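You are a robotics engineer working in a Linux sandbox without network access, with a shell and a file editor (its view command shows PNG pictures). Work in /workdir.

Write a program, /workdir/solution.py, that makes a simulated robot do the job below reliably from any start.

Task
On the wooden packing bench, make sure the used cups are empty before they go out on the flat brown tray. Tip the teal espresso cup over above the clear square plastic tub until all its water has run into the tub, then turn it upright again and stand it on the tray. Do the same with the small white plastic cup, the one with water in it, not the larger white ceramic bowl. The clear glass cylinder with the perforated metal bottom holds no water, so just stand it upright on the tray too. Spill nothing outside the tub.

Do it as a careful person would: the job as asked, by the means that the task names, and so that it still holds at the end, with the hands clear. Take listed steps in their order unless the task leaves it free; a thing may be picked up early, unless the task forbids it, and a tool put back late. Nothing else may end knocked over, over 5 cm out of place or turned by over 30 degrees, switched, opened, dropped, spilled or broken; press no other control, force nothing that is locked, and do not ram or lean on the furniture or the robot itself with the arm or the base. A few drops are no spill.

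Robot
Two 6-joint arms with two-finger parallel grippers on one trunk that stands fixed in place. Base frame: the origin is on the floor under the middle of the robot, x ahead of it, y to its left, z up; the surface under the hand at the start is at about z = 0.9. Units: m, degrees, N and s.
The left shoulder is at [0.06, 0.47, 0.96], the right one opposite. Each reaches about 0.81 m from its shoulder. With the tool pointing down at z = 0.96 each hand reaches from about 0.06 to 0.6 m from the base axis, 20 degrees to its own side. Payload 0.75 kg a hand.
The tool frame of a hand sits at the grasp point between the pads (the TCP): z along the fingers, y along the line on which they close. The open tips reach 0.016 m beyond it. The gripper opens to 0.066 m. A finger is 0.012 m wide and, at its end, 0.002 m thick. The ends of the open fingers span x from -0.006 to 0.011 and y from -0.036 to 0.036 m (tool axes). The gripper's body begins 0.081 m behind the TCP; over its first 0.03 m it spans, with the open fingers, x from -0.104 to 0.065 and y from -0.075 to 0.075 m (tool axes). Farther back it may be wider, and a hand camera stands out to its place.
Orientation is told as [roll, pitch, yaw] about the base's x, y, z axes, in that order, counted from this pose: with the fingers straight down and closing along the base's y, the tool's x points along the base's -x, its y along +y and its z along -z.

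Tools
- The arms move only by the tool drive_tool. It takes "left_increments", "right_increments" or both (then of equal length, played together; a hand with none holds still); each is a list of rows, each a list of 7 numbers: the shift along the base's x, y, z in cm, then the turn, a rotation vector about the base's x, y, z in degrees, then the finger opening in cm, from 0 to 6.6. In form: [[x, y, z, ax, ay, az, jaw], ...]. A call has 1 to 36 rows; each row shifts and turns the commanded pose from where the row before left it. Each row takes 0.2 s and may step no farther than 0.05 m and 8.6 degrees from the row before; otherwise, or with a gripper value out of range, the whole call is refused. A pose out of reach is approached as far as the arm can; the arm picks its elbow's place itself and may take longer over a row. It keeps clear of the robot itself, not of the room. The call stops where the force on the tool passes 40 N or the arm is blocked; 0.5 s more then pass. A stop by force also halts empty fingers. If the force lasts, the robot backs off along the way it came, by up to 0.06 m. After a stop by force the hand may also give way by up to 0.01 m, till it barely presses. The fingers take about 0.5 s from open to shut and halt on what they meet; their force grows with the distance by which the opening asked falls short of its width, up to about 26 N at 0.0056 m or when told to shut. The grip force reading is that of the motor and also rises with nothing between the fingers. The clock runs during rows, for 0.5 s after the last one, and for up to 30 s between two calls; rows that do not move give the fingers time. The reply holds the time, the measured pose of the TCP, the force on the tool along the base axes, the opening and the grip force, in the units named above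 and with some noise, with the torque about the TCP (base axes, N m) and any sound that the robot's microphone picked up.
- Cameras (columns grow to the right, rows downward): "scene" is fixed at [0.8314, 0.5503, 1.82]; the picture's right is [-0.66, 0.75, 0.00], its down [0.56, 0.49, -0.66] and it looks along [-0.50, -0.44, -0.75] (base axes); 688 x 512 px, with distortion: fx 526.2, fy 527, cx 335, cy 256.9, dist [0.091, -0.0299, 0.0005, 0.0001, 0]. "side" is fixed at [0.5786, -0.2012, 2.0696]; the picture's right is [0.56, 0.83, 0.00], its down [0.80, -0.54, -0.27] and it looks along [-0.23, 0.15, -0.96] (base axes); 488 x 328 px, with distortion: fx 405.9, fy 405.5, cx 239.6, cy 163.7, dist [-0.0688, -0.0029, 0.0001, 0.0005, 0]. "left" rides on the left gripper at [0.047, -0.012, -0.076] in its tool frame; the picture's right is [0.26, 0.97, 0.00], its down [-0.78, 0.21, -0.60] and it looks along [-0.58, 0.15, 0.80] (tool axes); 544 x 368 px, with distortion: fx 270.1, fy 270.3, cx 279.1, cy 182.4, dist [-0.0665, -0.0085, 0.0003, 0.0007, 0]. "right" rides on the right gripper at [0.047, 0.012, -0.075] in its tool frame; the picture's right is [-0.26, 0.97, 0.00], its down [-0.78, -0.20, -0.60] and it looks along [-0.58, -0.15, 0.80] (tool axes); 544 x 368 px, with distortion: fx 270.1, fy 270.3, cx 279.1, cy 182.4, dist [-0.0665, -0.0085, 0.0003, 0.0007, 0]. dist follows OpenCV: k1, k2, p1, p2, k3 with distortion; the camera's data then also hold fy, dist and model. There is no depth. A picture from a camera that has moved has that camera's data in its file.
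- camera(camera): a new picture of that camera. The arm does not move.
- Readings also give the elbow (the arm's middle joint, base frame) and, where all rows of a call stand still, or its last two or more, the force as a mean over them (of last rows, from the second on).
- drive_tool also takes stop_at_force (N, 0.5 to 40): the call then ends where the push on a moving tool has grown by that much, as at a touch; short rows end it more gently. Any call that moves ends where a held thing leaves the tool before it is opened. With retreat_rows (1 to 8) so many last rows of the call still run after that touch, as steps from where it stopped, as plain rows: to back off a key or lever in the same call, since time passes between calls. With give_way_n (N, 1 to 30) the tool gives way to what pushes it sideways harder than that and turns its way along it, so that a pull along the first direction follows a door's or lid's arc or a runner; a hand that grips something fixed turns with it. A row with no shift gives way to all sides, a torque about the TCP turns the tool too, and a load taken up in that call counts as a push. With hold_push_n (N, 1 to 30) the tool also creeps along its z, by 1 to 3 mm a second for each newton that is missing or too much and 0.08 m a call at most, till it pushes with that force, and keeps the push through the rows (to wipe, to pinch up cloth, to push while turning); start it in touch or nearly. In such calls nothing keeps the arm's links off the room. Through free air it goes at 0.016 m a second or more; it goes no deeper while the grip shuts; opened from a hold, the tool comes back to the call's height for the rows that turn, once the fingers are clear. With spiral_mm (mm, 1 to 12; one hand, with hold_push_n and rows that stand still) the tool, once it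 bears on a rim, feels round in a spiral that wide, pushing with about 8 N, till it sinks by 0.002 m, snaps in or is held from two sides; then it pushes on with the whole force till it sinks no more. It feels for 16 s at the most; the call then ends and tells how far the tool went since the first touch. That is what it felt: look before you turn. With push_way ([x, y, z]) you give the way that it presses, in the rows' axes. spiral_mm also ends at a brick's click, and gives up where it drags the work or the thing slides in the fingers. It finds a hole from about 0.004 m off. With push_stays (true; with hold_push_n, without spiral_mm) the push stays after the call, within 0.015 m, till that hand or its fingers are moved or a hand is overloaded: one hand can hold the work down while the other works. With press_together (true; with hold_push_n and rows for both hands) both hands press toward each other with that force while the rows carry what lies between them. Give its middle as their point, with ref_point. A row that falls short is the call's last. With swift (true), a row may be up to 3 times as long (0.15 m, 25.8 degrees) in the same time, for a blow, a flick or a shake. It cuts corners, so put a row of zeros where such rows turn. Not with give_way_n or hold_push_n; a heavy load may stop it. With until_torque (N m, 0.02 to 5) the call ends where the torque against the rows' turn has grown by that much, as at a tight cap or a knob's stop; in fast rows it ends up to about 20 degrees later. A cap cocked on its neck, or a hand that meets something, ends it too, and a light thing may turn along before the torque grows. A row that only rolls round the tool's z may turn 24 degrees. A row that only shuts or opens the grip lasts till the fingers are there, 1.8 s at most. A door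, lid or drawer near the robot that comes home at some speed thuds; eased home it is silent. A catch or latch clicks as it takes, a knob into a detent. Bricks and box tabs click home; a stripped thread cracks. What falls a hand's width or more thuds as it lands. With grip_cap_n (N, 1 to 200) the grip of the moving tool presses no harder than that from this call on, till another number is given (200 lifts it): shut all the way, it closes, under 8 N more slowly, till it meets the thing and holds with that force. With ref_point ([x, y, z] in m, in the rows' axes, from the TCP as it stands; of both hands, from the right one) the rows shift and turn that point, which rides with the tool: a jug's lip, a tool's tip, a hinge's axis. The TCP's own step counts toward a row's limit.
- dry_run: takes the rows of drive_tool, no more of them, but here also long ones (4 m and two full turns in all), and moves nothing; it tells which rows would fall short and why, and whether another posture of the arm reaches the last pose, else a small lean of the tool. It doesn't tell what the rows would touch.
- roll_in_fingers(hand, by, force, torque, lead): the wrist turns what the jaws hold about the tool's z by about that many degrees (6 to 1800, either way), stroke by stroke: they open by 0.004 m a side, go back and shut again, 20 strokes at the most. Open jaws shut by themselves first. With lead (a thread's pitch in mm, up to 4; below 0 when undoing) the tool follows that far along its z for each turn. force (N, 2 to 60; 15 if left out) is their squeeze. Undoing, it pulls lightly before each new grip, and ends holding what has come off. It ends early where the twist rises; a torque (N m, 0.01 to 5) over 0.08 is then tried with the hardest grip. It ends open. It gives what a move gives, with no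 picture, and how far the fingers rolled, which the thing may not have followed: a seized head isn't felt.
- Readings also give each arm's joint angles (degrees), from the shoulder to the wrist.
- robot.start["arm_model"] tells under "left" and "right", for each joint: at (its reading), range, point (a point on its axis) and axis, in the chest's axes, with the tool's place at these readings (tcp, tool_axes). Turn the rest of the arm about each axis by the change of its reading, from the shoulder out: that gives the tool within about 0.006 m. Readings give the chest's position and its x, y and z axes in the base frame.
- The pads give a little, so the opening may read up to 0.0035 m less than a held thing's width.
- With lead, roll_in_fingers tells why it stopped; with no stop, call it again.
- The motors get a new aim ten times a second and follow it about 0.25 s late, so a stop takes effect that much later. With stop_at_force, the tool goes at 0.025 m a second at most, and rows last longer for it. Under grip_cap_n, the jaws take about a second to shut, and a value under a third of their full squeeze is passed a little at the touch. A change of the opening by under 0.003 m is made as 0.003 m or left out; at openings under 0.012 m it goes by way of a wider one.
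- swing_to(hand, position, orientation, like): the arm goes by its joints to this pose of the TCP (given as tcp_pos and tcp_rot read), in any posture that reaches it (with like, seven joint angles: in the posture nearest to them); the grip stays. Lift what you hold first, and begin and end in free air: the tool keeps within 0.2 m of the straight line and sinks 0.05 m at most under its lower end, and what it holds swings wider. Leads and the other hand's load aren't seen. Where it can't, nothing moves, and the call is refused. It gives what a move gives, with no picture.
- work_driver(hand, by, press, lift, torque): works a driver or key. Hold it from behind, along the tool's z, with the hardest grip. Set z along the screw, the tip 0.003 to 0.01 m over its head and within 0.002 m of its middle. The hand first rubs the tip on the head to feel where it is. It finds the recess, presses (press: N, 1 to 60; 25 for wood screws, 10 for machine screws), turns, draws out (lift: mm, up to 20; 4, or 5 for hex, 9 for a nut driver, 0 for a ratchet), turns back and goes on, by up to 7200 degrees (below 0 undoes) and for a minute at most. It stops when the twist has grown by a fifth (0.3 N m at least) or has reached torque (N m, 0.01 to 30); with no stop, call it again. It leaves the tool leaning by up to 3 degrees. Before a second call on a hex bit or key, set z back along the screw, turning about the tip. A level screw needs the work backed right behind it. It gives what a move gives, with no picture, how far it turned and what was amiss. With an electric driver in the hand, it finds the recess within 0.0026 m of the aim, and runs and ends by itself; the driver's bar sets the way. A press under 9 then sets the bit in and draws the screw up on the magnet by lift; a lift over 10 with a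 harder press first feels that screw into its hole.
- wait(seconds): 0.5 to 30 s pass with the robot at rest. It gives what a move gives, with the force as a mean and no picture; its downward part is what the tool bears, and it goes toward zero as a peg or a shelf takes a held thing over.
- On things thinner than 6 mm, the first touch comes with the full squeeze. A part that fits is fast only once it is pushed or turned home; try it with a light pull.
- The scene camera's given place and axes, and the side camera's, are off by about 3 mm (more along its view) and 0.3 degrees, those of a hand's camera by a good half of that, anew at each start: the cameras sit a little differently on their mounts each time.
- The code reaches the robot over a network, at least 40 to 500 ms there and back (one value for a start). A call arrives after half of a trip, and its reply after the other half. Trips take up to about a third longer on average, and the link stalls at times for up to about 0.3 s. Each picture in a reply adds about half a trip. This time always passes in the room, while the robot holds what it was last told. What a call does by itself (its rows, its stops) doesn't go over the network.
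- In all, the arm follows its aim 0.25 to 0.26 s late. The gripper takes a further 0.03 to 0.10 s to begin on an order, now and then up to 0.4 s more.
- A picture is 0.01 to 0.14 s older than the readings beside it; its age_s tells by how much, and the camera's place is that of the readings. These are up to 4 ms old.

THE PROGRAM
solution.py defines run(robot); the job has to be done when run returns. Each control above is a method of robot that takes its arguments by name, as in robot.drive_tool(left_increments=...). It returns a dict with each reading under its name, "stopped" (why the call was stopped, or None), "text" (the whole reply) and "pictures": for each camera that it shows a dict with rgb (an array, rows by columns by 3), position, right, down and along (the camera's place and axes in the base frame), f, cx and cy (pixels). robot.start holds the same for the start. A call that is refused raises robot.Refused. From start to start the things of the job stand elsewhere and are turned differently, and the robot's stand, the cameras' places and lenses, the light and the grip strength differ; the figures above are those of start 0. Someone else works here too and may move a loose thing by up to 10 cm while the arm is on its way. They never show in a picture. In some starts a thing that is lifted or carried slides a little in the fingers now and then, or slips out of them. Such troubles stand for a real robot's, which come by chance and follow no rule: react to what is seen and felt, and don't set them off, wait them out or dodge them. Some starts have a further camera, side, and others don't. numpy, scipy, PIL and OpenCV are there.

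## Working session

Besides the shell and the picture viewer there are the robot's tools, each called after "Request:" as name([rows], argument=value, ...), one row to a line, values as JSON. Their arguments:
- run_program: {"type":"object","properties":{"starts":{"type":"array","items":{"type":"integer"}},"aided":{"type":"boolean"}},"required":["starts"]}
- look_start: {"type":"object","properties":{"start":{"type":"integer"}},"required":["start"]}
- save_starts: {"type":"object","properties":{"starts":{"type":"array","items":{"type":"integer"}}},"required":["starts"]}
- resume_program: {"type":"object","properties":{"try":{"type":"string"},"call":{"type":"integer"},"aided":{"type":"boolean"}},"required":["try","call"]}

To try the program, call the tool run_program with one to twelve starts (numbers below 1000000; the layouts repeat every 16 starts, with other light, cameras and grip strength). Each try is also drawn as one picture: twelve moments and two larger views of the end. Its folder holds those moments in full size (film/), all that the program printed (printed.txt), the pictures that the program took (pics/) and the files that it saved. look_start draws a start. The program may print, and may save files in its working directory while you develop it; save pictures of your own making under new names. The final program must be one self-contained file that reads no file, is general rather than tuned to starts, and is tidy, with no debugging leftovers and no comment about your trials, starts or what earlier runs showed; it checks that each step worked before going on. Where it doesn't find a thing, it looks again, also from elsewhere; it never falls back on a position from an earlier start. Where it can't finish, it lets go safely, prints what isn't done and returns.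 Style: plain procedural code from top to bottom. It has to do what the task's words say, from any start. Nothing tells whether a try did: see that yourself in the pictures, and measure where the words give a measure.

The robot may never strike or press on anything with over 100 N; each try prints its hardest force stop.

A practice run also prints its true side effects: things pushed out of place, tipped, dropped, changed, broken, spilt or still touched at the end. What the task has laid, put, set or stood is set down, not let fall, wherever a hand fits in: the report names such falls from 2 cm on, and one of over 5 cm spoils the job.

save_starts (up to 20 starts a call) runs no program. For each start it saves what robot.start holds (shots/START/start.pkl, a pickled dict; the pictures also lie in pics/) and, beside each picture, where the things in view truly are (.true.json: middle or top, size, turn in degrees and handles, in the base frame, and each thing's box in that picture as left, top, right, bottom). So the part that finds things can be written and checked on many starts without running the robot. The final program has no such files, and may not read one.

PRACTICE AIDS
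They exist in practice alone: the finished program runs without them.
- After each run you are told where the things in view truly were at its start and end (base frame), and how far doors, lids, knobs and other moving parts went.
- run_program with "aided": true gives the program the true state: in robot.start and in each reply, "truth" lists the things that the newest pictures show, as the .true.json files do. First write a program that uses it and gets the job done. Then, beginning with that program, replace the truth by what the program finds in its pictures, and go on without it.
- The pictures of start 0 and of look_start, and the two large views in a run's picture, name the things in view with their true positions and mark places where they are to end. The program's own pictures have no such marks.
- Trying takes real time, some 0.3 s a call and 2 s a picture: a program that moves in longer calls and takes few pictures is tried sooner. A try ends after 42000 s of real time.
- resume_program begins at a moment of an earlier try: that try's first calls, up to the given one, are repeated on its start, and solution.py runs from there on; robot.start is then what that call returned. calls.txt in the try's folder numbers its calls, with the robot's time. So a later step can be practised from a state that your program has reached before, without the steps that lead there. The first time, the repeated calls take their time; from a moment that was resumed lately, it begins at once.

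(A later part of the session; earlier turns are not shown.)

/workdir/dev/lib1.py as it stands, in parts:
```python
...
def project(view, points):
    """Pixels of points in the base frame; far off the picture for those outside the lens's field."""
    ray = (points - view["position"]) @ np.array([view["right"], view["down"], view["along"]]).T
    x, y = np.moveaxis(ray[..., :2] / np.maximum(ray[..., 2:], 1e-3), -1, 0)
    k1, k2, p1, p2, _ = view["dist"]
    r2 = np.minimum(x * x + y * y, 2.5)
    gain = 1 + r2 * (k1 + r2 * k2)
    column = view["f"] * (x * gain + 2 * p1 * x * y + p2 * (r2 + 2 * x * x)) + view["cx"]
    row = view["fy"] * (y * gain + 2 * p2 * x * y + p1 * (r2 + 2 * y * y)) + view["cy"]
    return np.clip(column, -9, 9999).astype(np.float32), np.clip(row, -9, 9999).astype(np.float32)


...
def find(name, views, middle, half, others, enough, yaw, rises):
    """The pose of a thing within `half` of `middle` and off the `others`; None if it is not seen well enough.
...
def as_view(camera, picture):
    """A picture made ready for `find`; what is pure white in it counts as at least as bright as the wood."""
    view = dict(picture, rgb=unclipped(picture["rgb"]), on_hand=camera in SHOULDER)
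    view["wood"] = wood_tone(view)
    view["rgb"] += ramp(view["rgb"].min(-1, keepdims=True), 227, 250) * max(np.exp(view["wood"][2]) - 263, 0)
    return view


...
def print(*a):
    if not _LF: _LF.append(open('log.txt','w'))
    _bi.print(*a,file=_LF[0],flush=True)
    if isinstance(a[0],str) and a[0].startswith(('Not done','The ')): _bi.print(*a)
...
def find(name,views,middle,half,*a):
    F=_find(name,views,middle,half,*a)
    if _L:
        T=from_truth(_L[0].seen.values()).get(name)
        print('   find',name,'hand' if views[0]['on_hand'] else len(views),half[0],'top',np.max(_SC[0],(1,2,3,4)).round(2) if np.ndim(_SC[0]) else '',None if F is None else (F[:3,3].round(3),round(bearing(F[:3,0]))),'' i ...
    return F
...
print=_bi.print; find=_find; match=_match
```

View /workdir/dev/m1.png

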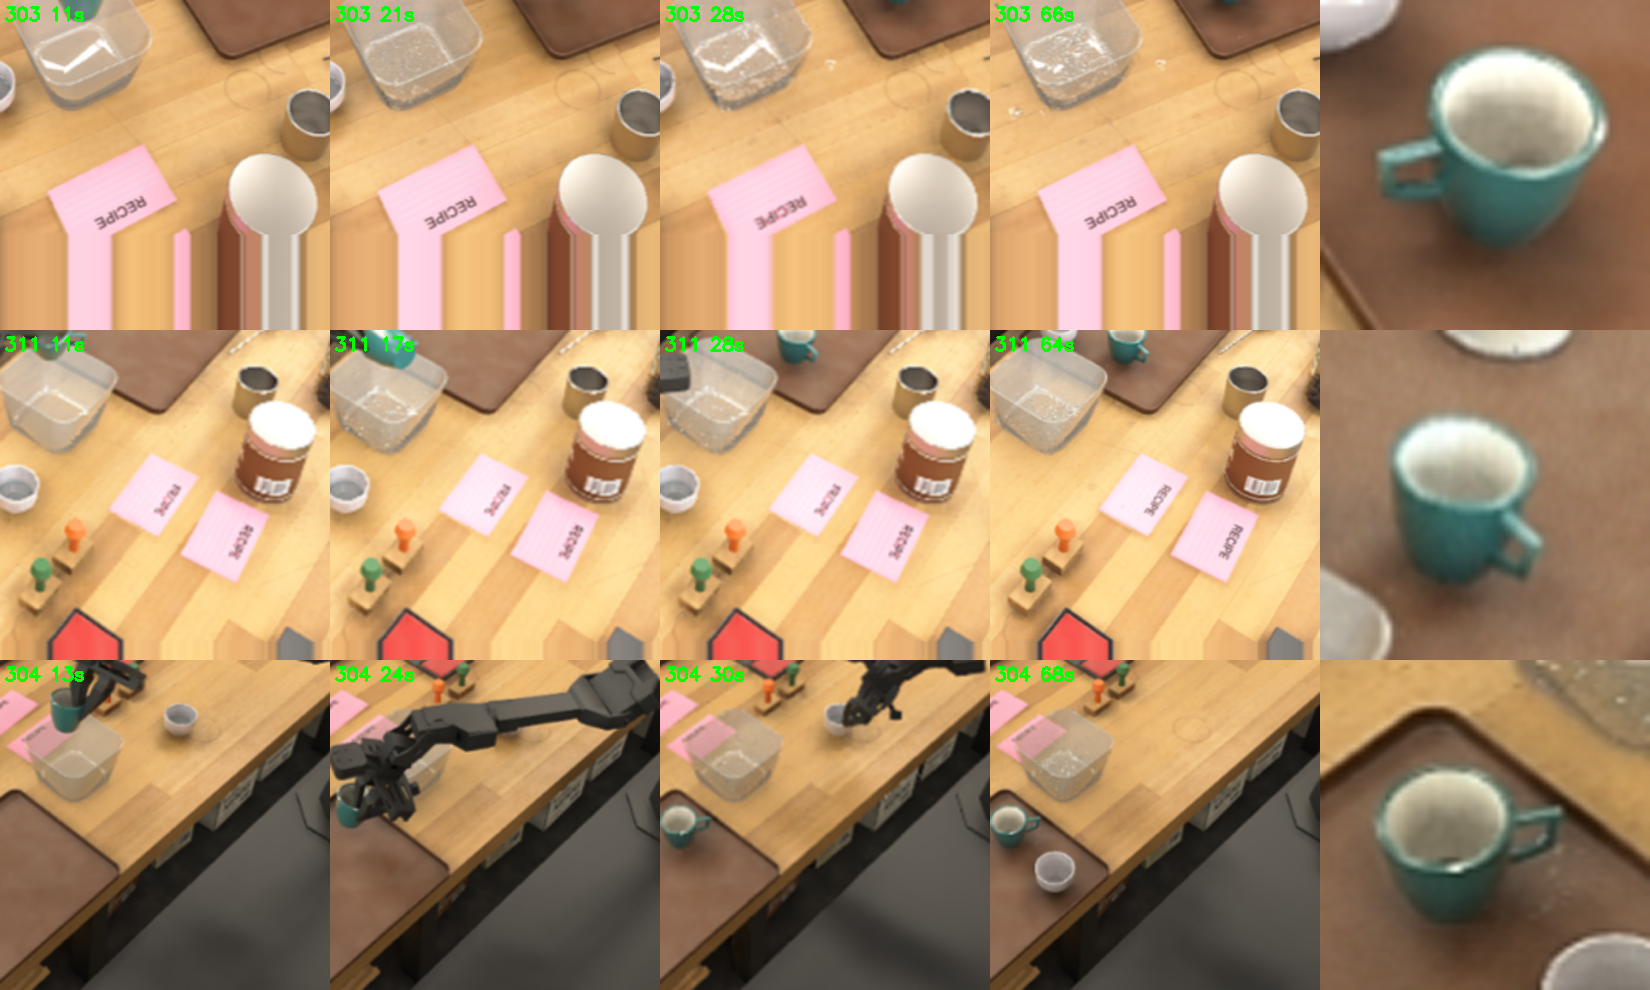

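View /workdir/dev/m2.png

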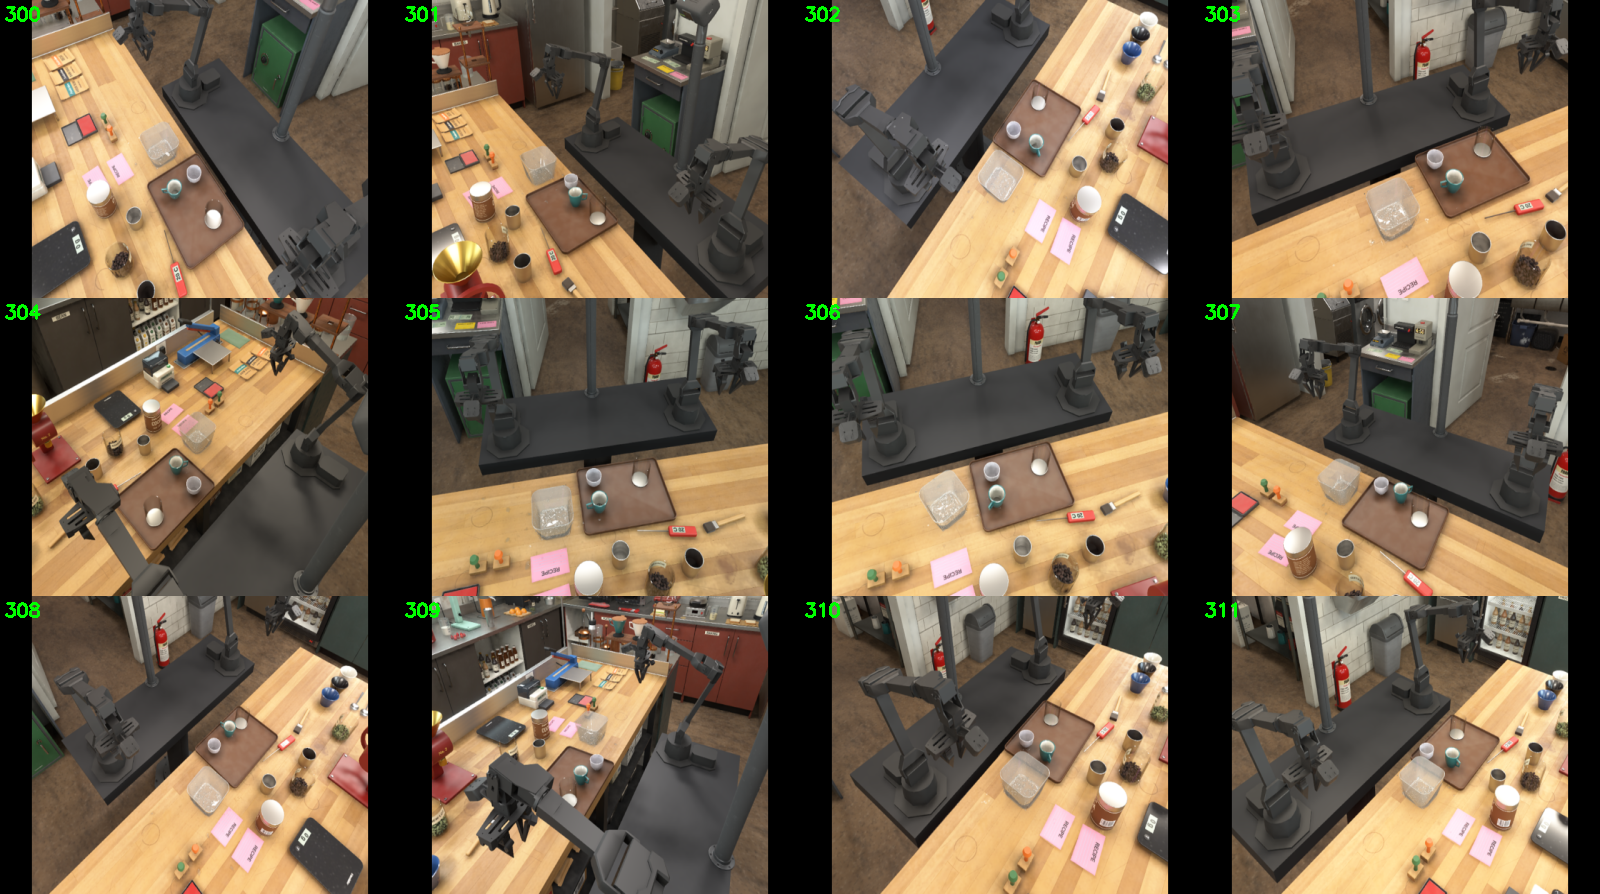

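Request:
run_program(starts=[312,313,314,315], aided=false)

```text
start 312: the program ran to its end; ended at 71 s after 42 calls; force stops 0; side effects: none; picture: runs/028_start312/film.png
truly, at the start (base frame, m): espresso cup middle [0.381, -0.454, 0.928], turned -84.0 degrees; food tub middle [0.39, -0.2, 0.947], turned 90.0 degrees; serving tray middle [0.38, 0.07, 0.908], turned 90.0 degrees; powder measure middle [0.325, -0.339, 0.923], turned 66.0 degrees; grounds cylinder middle [0.337, 0.452, 0.942], turned -76.0 degrees; passed stamp middle [0.55, -0.475, 0.935], turned -90.0 degrees; decaf stamp middle [0.55, -0.4, 0.935], turned -90.0 degrees; bench brush middle [0.55, 0.42, 0.907], turned -82.0 degrees; cupping bowl middle [0.58, 0.61, 0.931], turned -90.0 degrees; probe thermometer middle [0.549, 0.193, 0.909], turned -100.0 degrees; ink pad middle [0.67, -0.52, 0.908], turned -90.0 degrees; cupping bowl middle [0.58, 0.715, 0.931], turned -90.0 degrees; index card middle [0.58, -0.24, 0.901], turned -87.0 degrees
truly, at the end (base frame, m): espresso cup middle [0.403, 0.036, 0.932], turned -150.0 degrees; food tub middle [0.39, -0.2, 0.947], turned 90.0 degrees; serving tray middle [0.381, 0.071, 0.908], turned 90.0 degrees; powder measure middle [0.318, -0.034, 0.927], turned 80.0 degrees; grounds cylinder middle [0.326, 0.158, 0.946], turned -116.0 degrees; passed stamp middle [0.55, -0.475, 0.935], turned -90.0 degrees; decaf stamp middle [0.55, -0.4, 0.935], turned -90.0 degrees; bench brush middle [0.55, 0.42, 0.907], turned -82.0 degrees; cupping bowl middle [0.58, 0.61, 0.931], turned -90.0 degrees; probe thermometer middle [0.549, 0.193, 0.909], turned -100.0 degrees; ink pad middle [0.67, -0.52, 0.908], turned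 -90.0 degrees; index card middle [0.58, -0.24, 0.901], turned -87.0 degrees

start 313: the program ran to its end; ended at 64 s after 33 calls; force stops 0; side effects: none; picture: runs/028_start313/film.png
truly, at the start (base frame, m): espresso cup middle [0.389, -0.469, 0.928], turned -170.0 degrees; food tub middle [0.464, -0.274, 0.947], turned -14.0 degrees; serving tray middle [0.48, 0.07, 0.908], turned 90.0 degrees; powder measure middle [0.565, -0.452, 0.923], turned 71.0 degrees; grounds cylinder middle [0.507, 0.43, 0.942], turned 42.0 degrees; passed stamp middle [0.65, -0.475, 0.935], turned -90.0 degrees; decaf stamp middle [0.65, -0.4, 0.935], turned -90.0 degrees; bench brush middle [0.65, 0.42, 0.907], turned -82.0 degrees
truly, at the end (base frame, m): espresso cup middle [0.508, -0.046, 0.932], turned -96.0 degrees; food tub middle [0.464, -0.274, 0.947], turned -14.0 degrees; serving tray middle [0.48, 0.07, 0.908], turned 90.0 degrees; powder measure middle [0.406, 0.021, 0.927], turned 102.0 degrees; grounds cylinder middle [0.434, 0.158, 0.946], turned 16.0 degrees; passed stamp middle [0.65, -0.475, 0.935], turned -90.0 degrees; decaf stamp middle [0.65, -0.4, 0.935], turned -90.0 degrees; bench brush middle [0.65, 0.42, 0.907], turned -82.0 degrees

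start 314: the program ran to its end; ended at 63 s after 33 calls; force stops 0; side effects: none; picture: runs/028_start314/film.png
truly, at the start (base frame, m): espresso cup middle [0.346, -0.501, 0.928], turned -84.0 degrees; food tub middle [0.4, -0.289, 0.947], turned 164.0 degrees; serving tray middle [0.407, 0.003, 0.908], turned -88.0 degrees; powder measure middle [0.47, -0.53, 0.923], turned -53.0 degrees; grounds cylinder middle [0.472, 0.263, 0.942], turned -68.0 degrees; decaf stamp middle [0.6, -0.5, 0.935], turned -90.0 degrees; passed stamp middle [0.6, -0.575, 0.935], turned -90.0 degrees; cupping bowl middle [0.63, 0.51, 0.931], turned -90.0 degrees; bench brush middle [0.6, 0.32, 0.907], turned -82.0 degrees; cupping bowl middle [0.63, 0.615, 0.931], turned -90.0 degrees; index card middle [0.63, -0.34, 0.901], turned -87.0 degrees
truly, at the end (base frame, m): espresso cup middle [0.461, -0.066, 0.932], turned -136.0 degrees; food tub middle [0.4, -0.289, 0.947], turned 164.0 degrees; serving tray middle [0.407, 0.003, 0.908], turned -88.0 degrees; powder measure middle [0.344, -0.094, 0.927], turned 23.0 degrees; grounds cylinder middle [0.369, 0.099, 0.946], turned -85.0 degrees; decaf stamp middle [0.6, -0.5, 0.935], turned -90.0 degrees; passed stamp middle [0.6, -0.575, 0.935], turned -90.0 degrees; cupping bowl middle [0.63, 0.51, 0.931], turned -90.0 degrees; bench brush middle [0.6, 0.32, 0.907], turned -82.0 degrees; index card middle [0.63, -0.34, 0.901], turned -87.0 degrees
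truly, parts that move: kitchen scale tare button slides from 0 (shut) to 2 (open) mm: -0 at the start, -0 to -0 on the way, -0 at the end

start 315: the program ran to its end; ended at 71 s after 33 calls; force stops 0; side effects: none; picture: runs/028_start315/film.png
truly, at the start (base frame, m): espresso cup middle [0.312, -0.357, 0.928], turned 73.0 degrees; food tub middle [0.448, -0.104, 0.947], turned 98.0 degrees; serving tray middle [0.38, 0.17, 0.908], turned 90.0 degrees; powder measure middle [0.403, -0.252, 0.923], turned 69.0 degrees; grounds cylinder middle [0.32, 0.491, 0.942], turned -43.0 degrees; passed stamp middle [0.55, -0.375, 0.935], turned -90.0 degrees; bench brush middle [0.55, 0.52, 0.907], turned -82.0 degrees; probe thermometer middle [0.549, 0.293, 0.909], turned -100.0 degrees; decaf stamp middle [0.55, -0.3, 0.935], turned -90.0 degrees; cupping bowl middle [0.58, 0.71, 0.931], turned -90.0 degrees; ink pad middle [0.67, -0.42, 0.908], turned -90.0 degrees
truly, at the end (base frame, m): espresso cup middle [0.413, 0.064, 0.932], turned -137.0 degrees; food tub middle [0.448, -0.104, 0.947], turned 98.0 degrees; serving tray middle [0.38, 0.17, 0.908], turned 90.0 degrees; powder measure middle [0.301, 0.072, 0.927], turned 86.0 degrees; grounds cylinder middle [0.337, 0.257, 0.946], turned -75.0 degrees; bench brush middle [0.55, 0.52, 0.907], turned -82.0 degrees; passed stamp middle [0.55, -0.375, 0.935], turned -90.0 degrees; probe thermometer middle [0.549, 0.293, 0.909], turned -100.0 degrees; decaf stamp middle [0.55, -0.3, 0.935], turned -90.0 degrees; cupping bowl middle [0.58, 0.71, 0.931], turned -90.0 degrees; ink pad middle [0.67, -0.42, 0.908], turned -90.0 degrees
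```

```bash
cd /workdir; cmp solution.py runs/028_start312/solution.py && echo same; cd runs; cat 028*/printed.txt; for d in 028*; do echo -n "$d "; awk '{printf "%s", ($4=="drive_tool"?"D":"c")}' $d/calls.txt; echo -n "  "; ls $d/pics | grep png | grep -v ^000 | sed 's/.*_//; s/\.png//' | cut -c1-2 | tr '\n' ' '; echo; done; head -18 028_start312/calls.txt | tr '\n' ';'; echo; cd ../dev; cat > fin3.py <<'E'
import glob,json,cv2,numpy as np
from lib1 import *
def view(f,cam):
    p={k:(np.array(v) if isinstance(v,list) else v) for k,v in json.load(open(f[:-3]+'json')).items()}
    p['rgb']=cv2.imread(f)[...,::-1].copy(); return as_view(cam,p)
rows=[]
for s in range(312,316):
    fs=[f for f in sorted(glob.glob(f'/workdir/runs/028_start{s}/pics/*_right.png')) if '/000_' not in f]
    if s==312:
        for f in sorted(glob.glob(f'/workdir/runs/028_start{s}/pics/*.png'))[:13]:
            cam=f.split('_')[-1][:-4]
            if cam!='left':
                F=find('espresso cup',[view(f,cam)],(.38,-.45),(.13,.13),{},1.,None,(0.,)); print(f.split('/')[-1],None if F is None else F[:2,3].round(3),np.round(view(f,cam)['position'],3) if cam=='right' else '')
    r=np.hstack([cv2.resize(cv2.imread(f)[:260,80:464],(384,260)) for f in fs[-4:]]); cv2.putText(r,str(s),(4,20),0,.6,(0,255,0),2); rows.append(r)
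cv2.imwrite('m1.png',np.vstack(rows))
E
python3 fin3.py
```

```text
same
028_start312 DccDDDcccDccDDcDDcDcDccDDcDDcDcDDcDDcDcDcc  ri sc sc si ri ri sc sc sc ri ri sc sc sc ri le sc le sc si 
028_start313 DccDDcDDcDcDccDDcDDcDcDDcDDcDcDcc  ri sc sc sc ri ri sc sc sc ri le sc le sc si 
028_start314 DccDDcDDcDcDccDDcDDcDcDDcDDcDcDcc  ri sc sc sc ri ri sc sc sc ri le sc le sc si 
028_start315 DccDDcDDcDcDccDDcDDcDcDDcDDcDcDcc  ri sc sc sc ri ri sc sc sc ri le sc le sc si 
1 4.7 s drive_tool;2 4.7 s camera;3 4.9 s camera;4 7.8 s drive_tool;5 10.1 s drive_tool;6 11.6 s drive_tool;7 11.7 s camera;8 11.8 s camera;9 11.8 s camera;10 13.6 s drive_tool;11 13.6 s camera;12 13.8 s camera;13 16.9 s drive_tool;14 19.6 s drive_tool;15 19.7 s camera;16 24.8 s drive_tool;17 29.1 s drive_tool;18 29.2 s camera;
000_right.png [ 0.38  -0.433] [ 0.253 -0.457  1.234]
000_scene.png [ 0.375 -0.452] 
000_side.png [ 0.378 -0.448] 
002_right.png [ 0.385 -0.44 ] [ 0.382 -0.558  1.048]
003_scene.png [ 0.375 -0.452] 
008_scene.png [ 0.392 -0.435] 
009_side.png [ 0.395 -0.43 ] 
010_right.png None [ 0.401 -0.482  1.168]
012_right.png [ 0.4   -0.422] [ 0.393 -0.546  1.053]
013_scene.png [ 0.392 -0.435] 
017_scene.png None 
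021_scene.png None 
```

View /workdir/dev/m1.png

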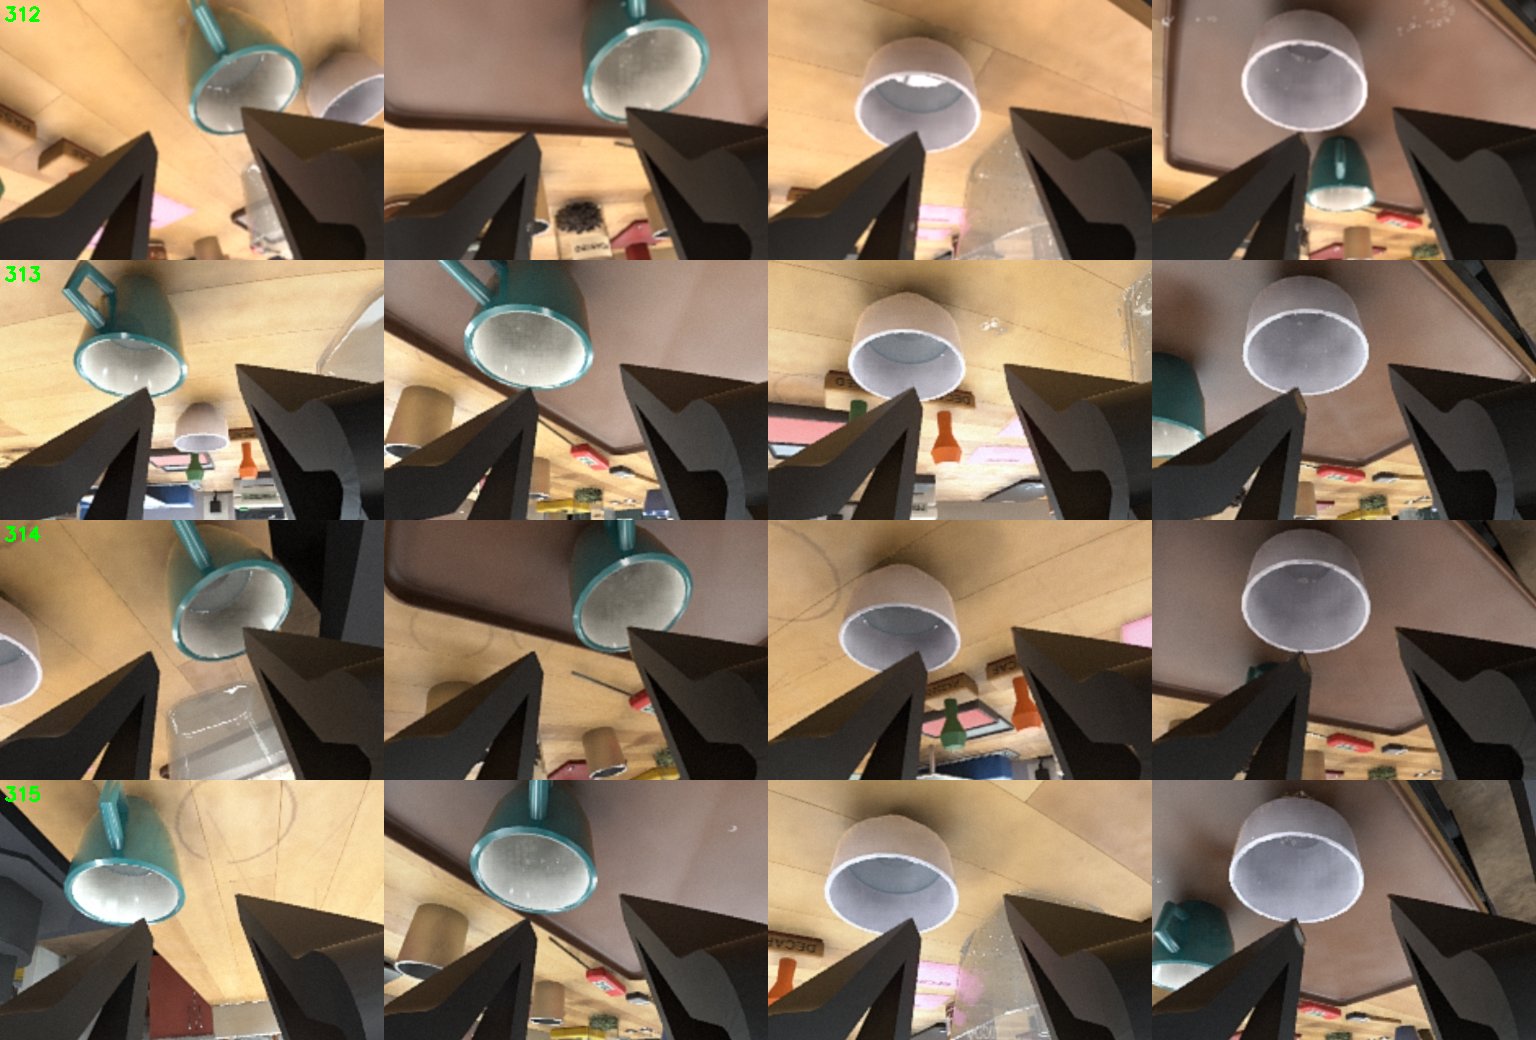

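View /workdir/runs/028_start312/film.png

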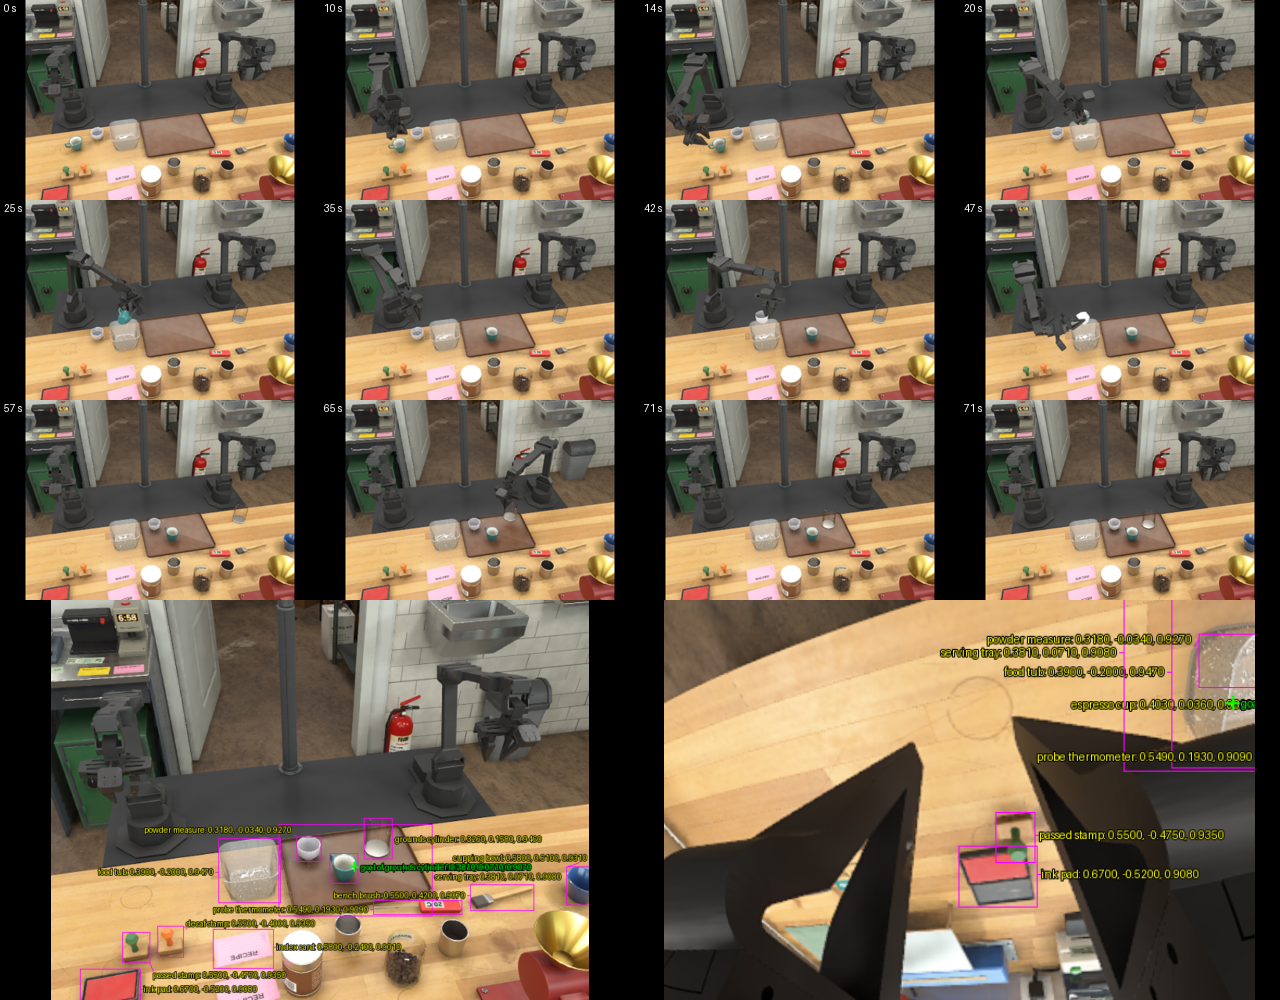

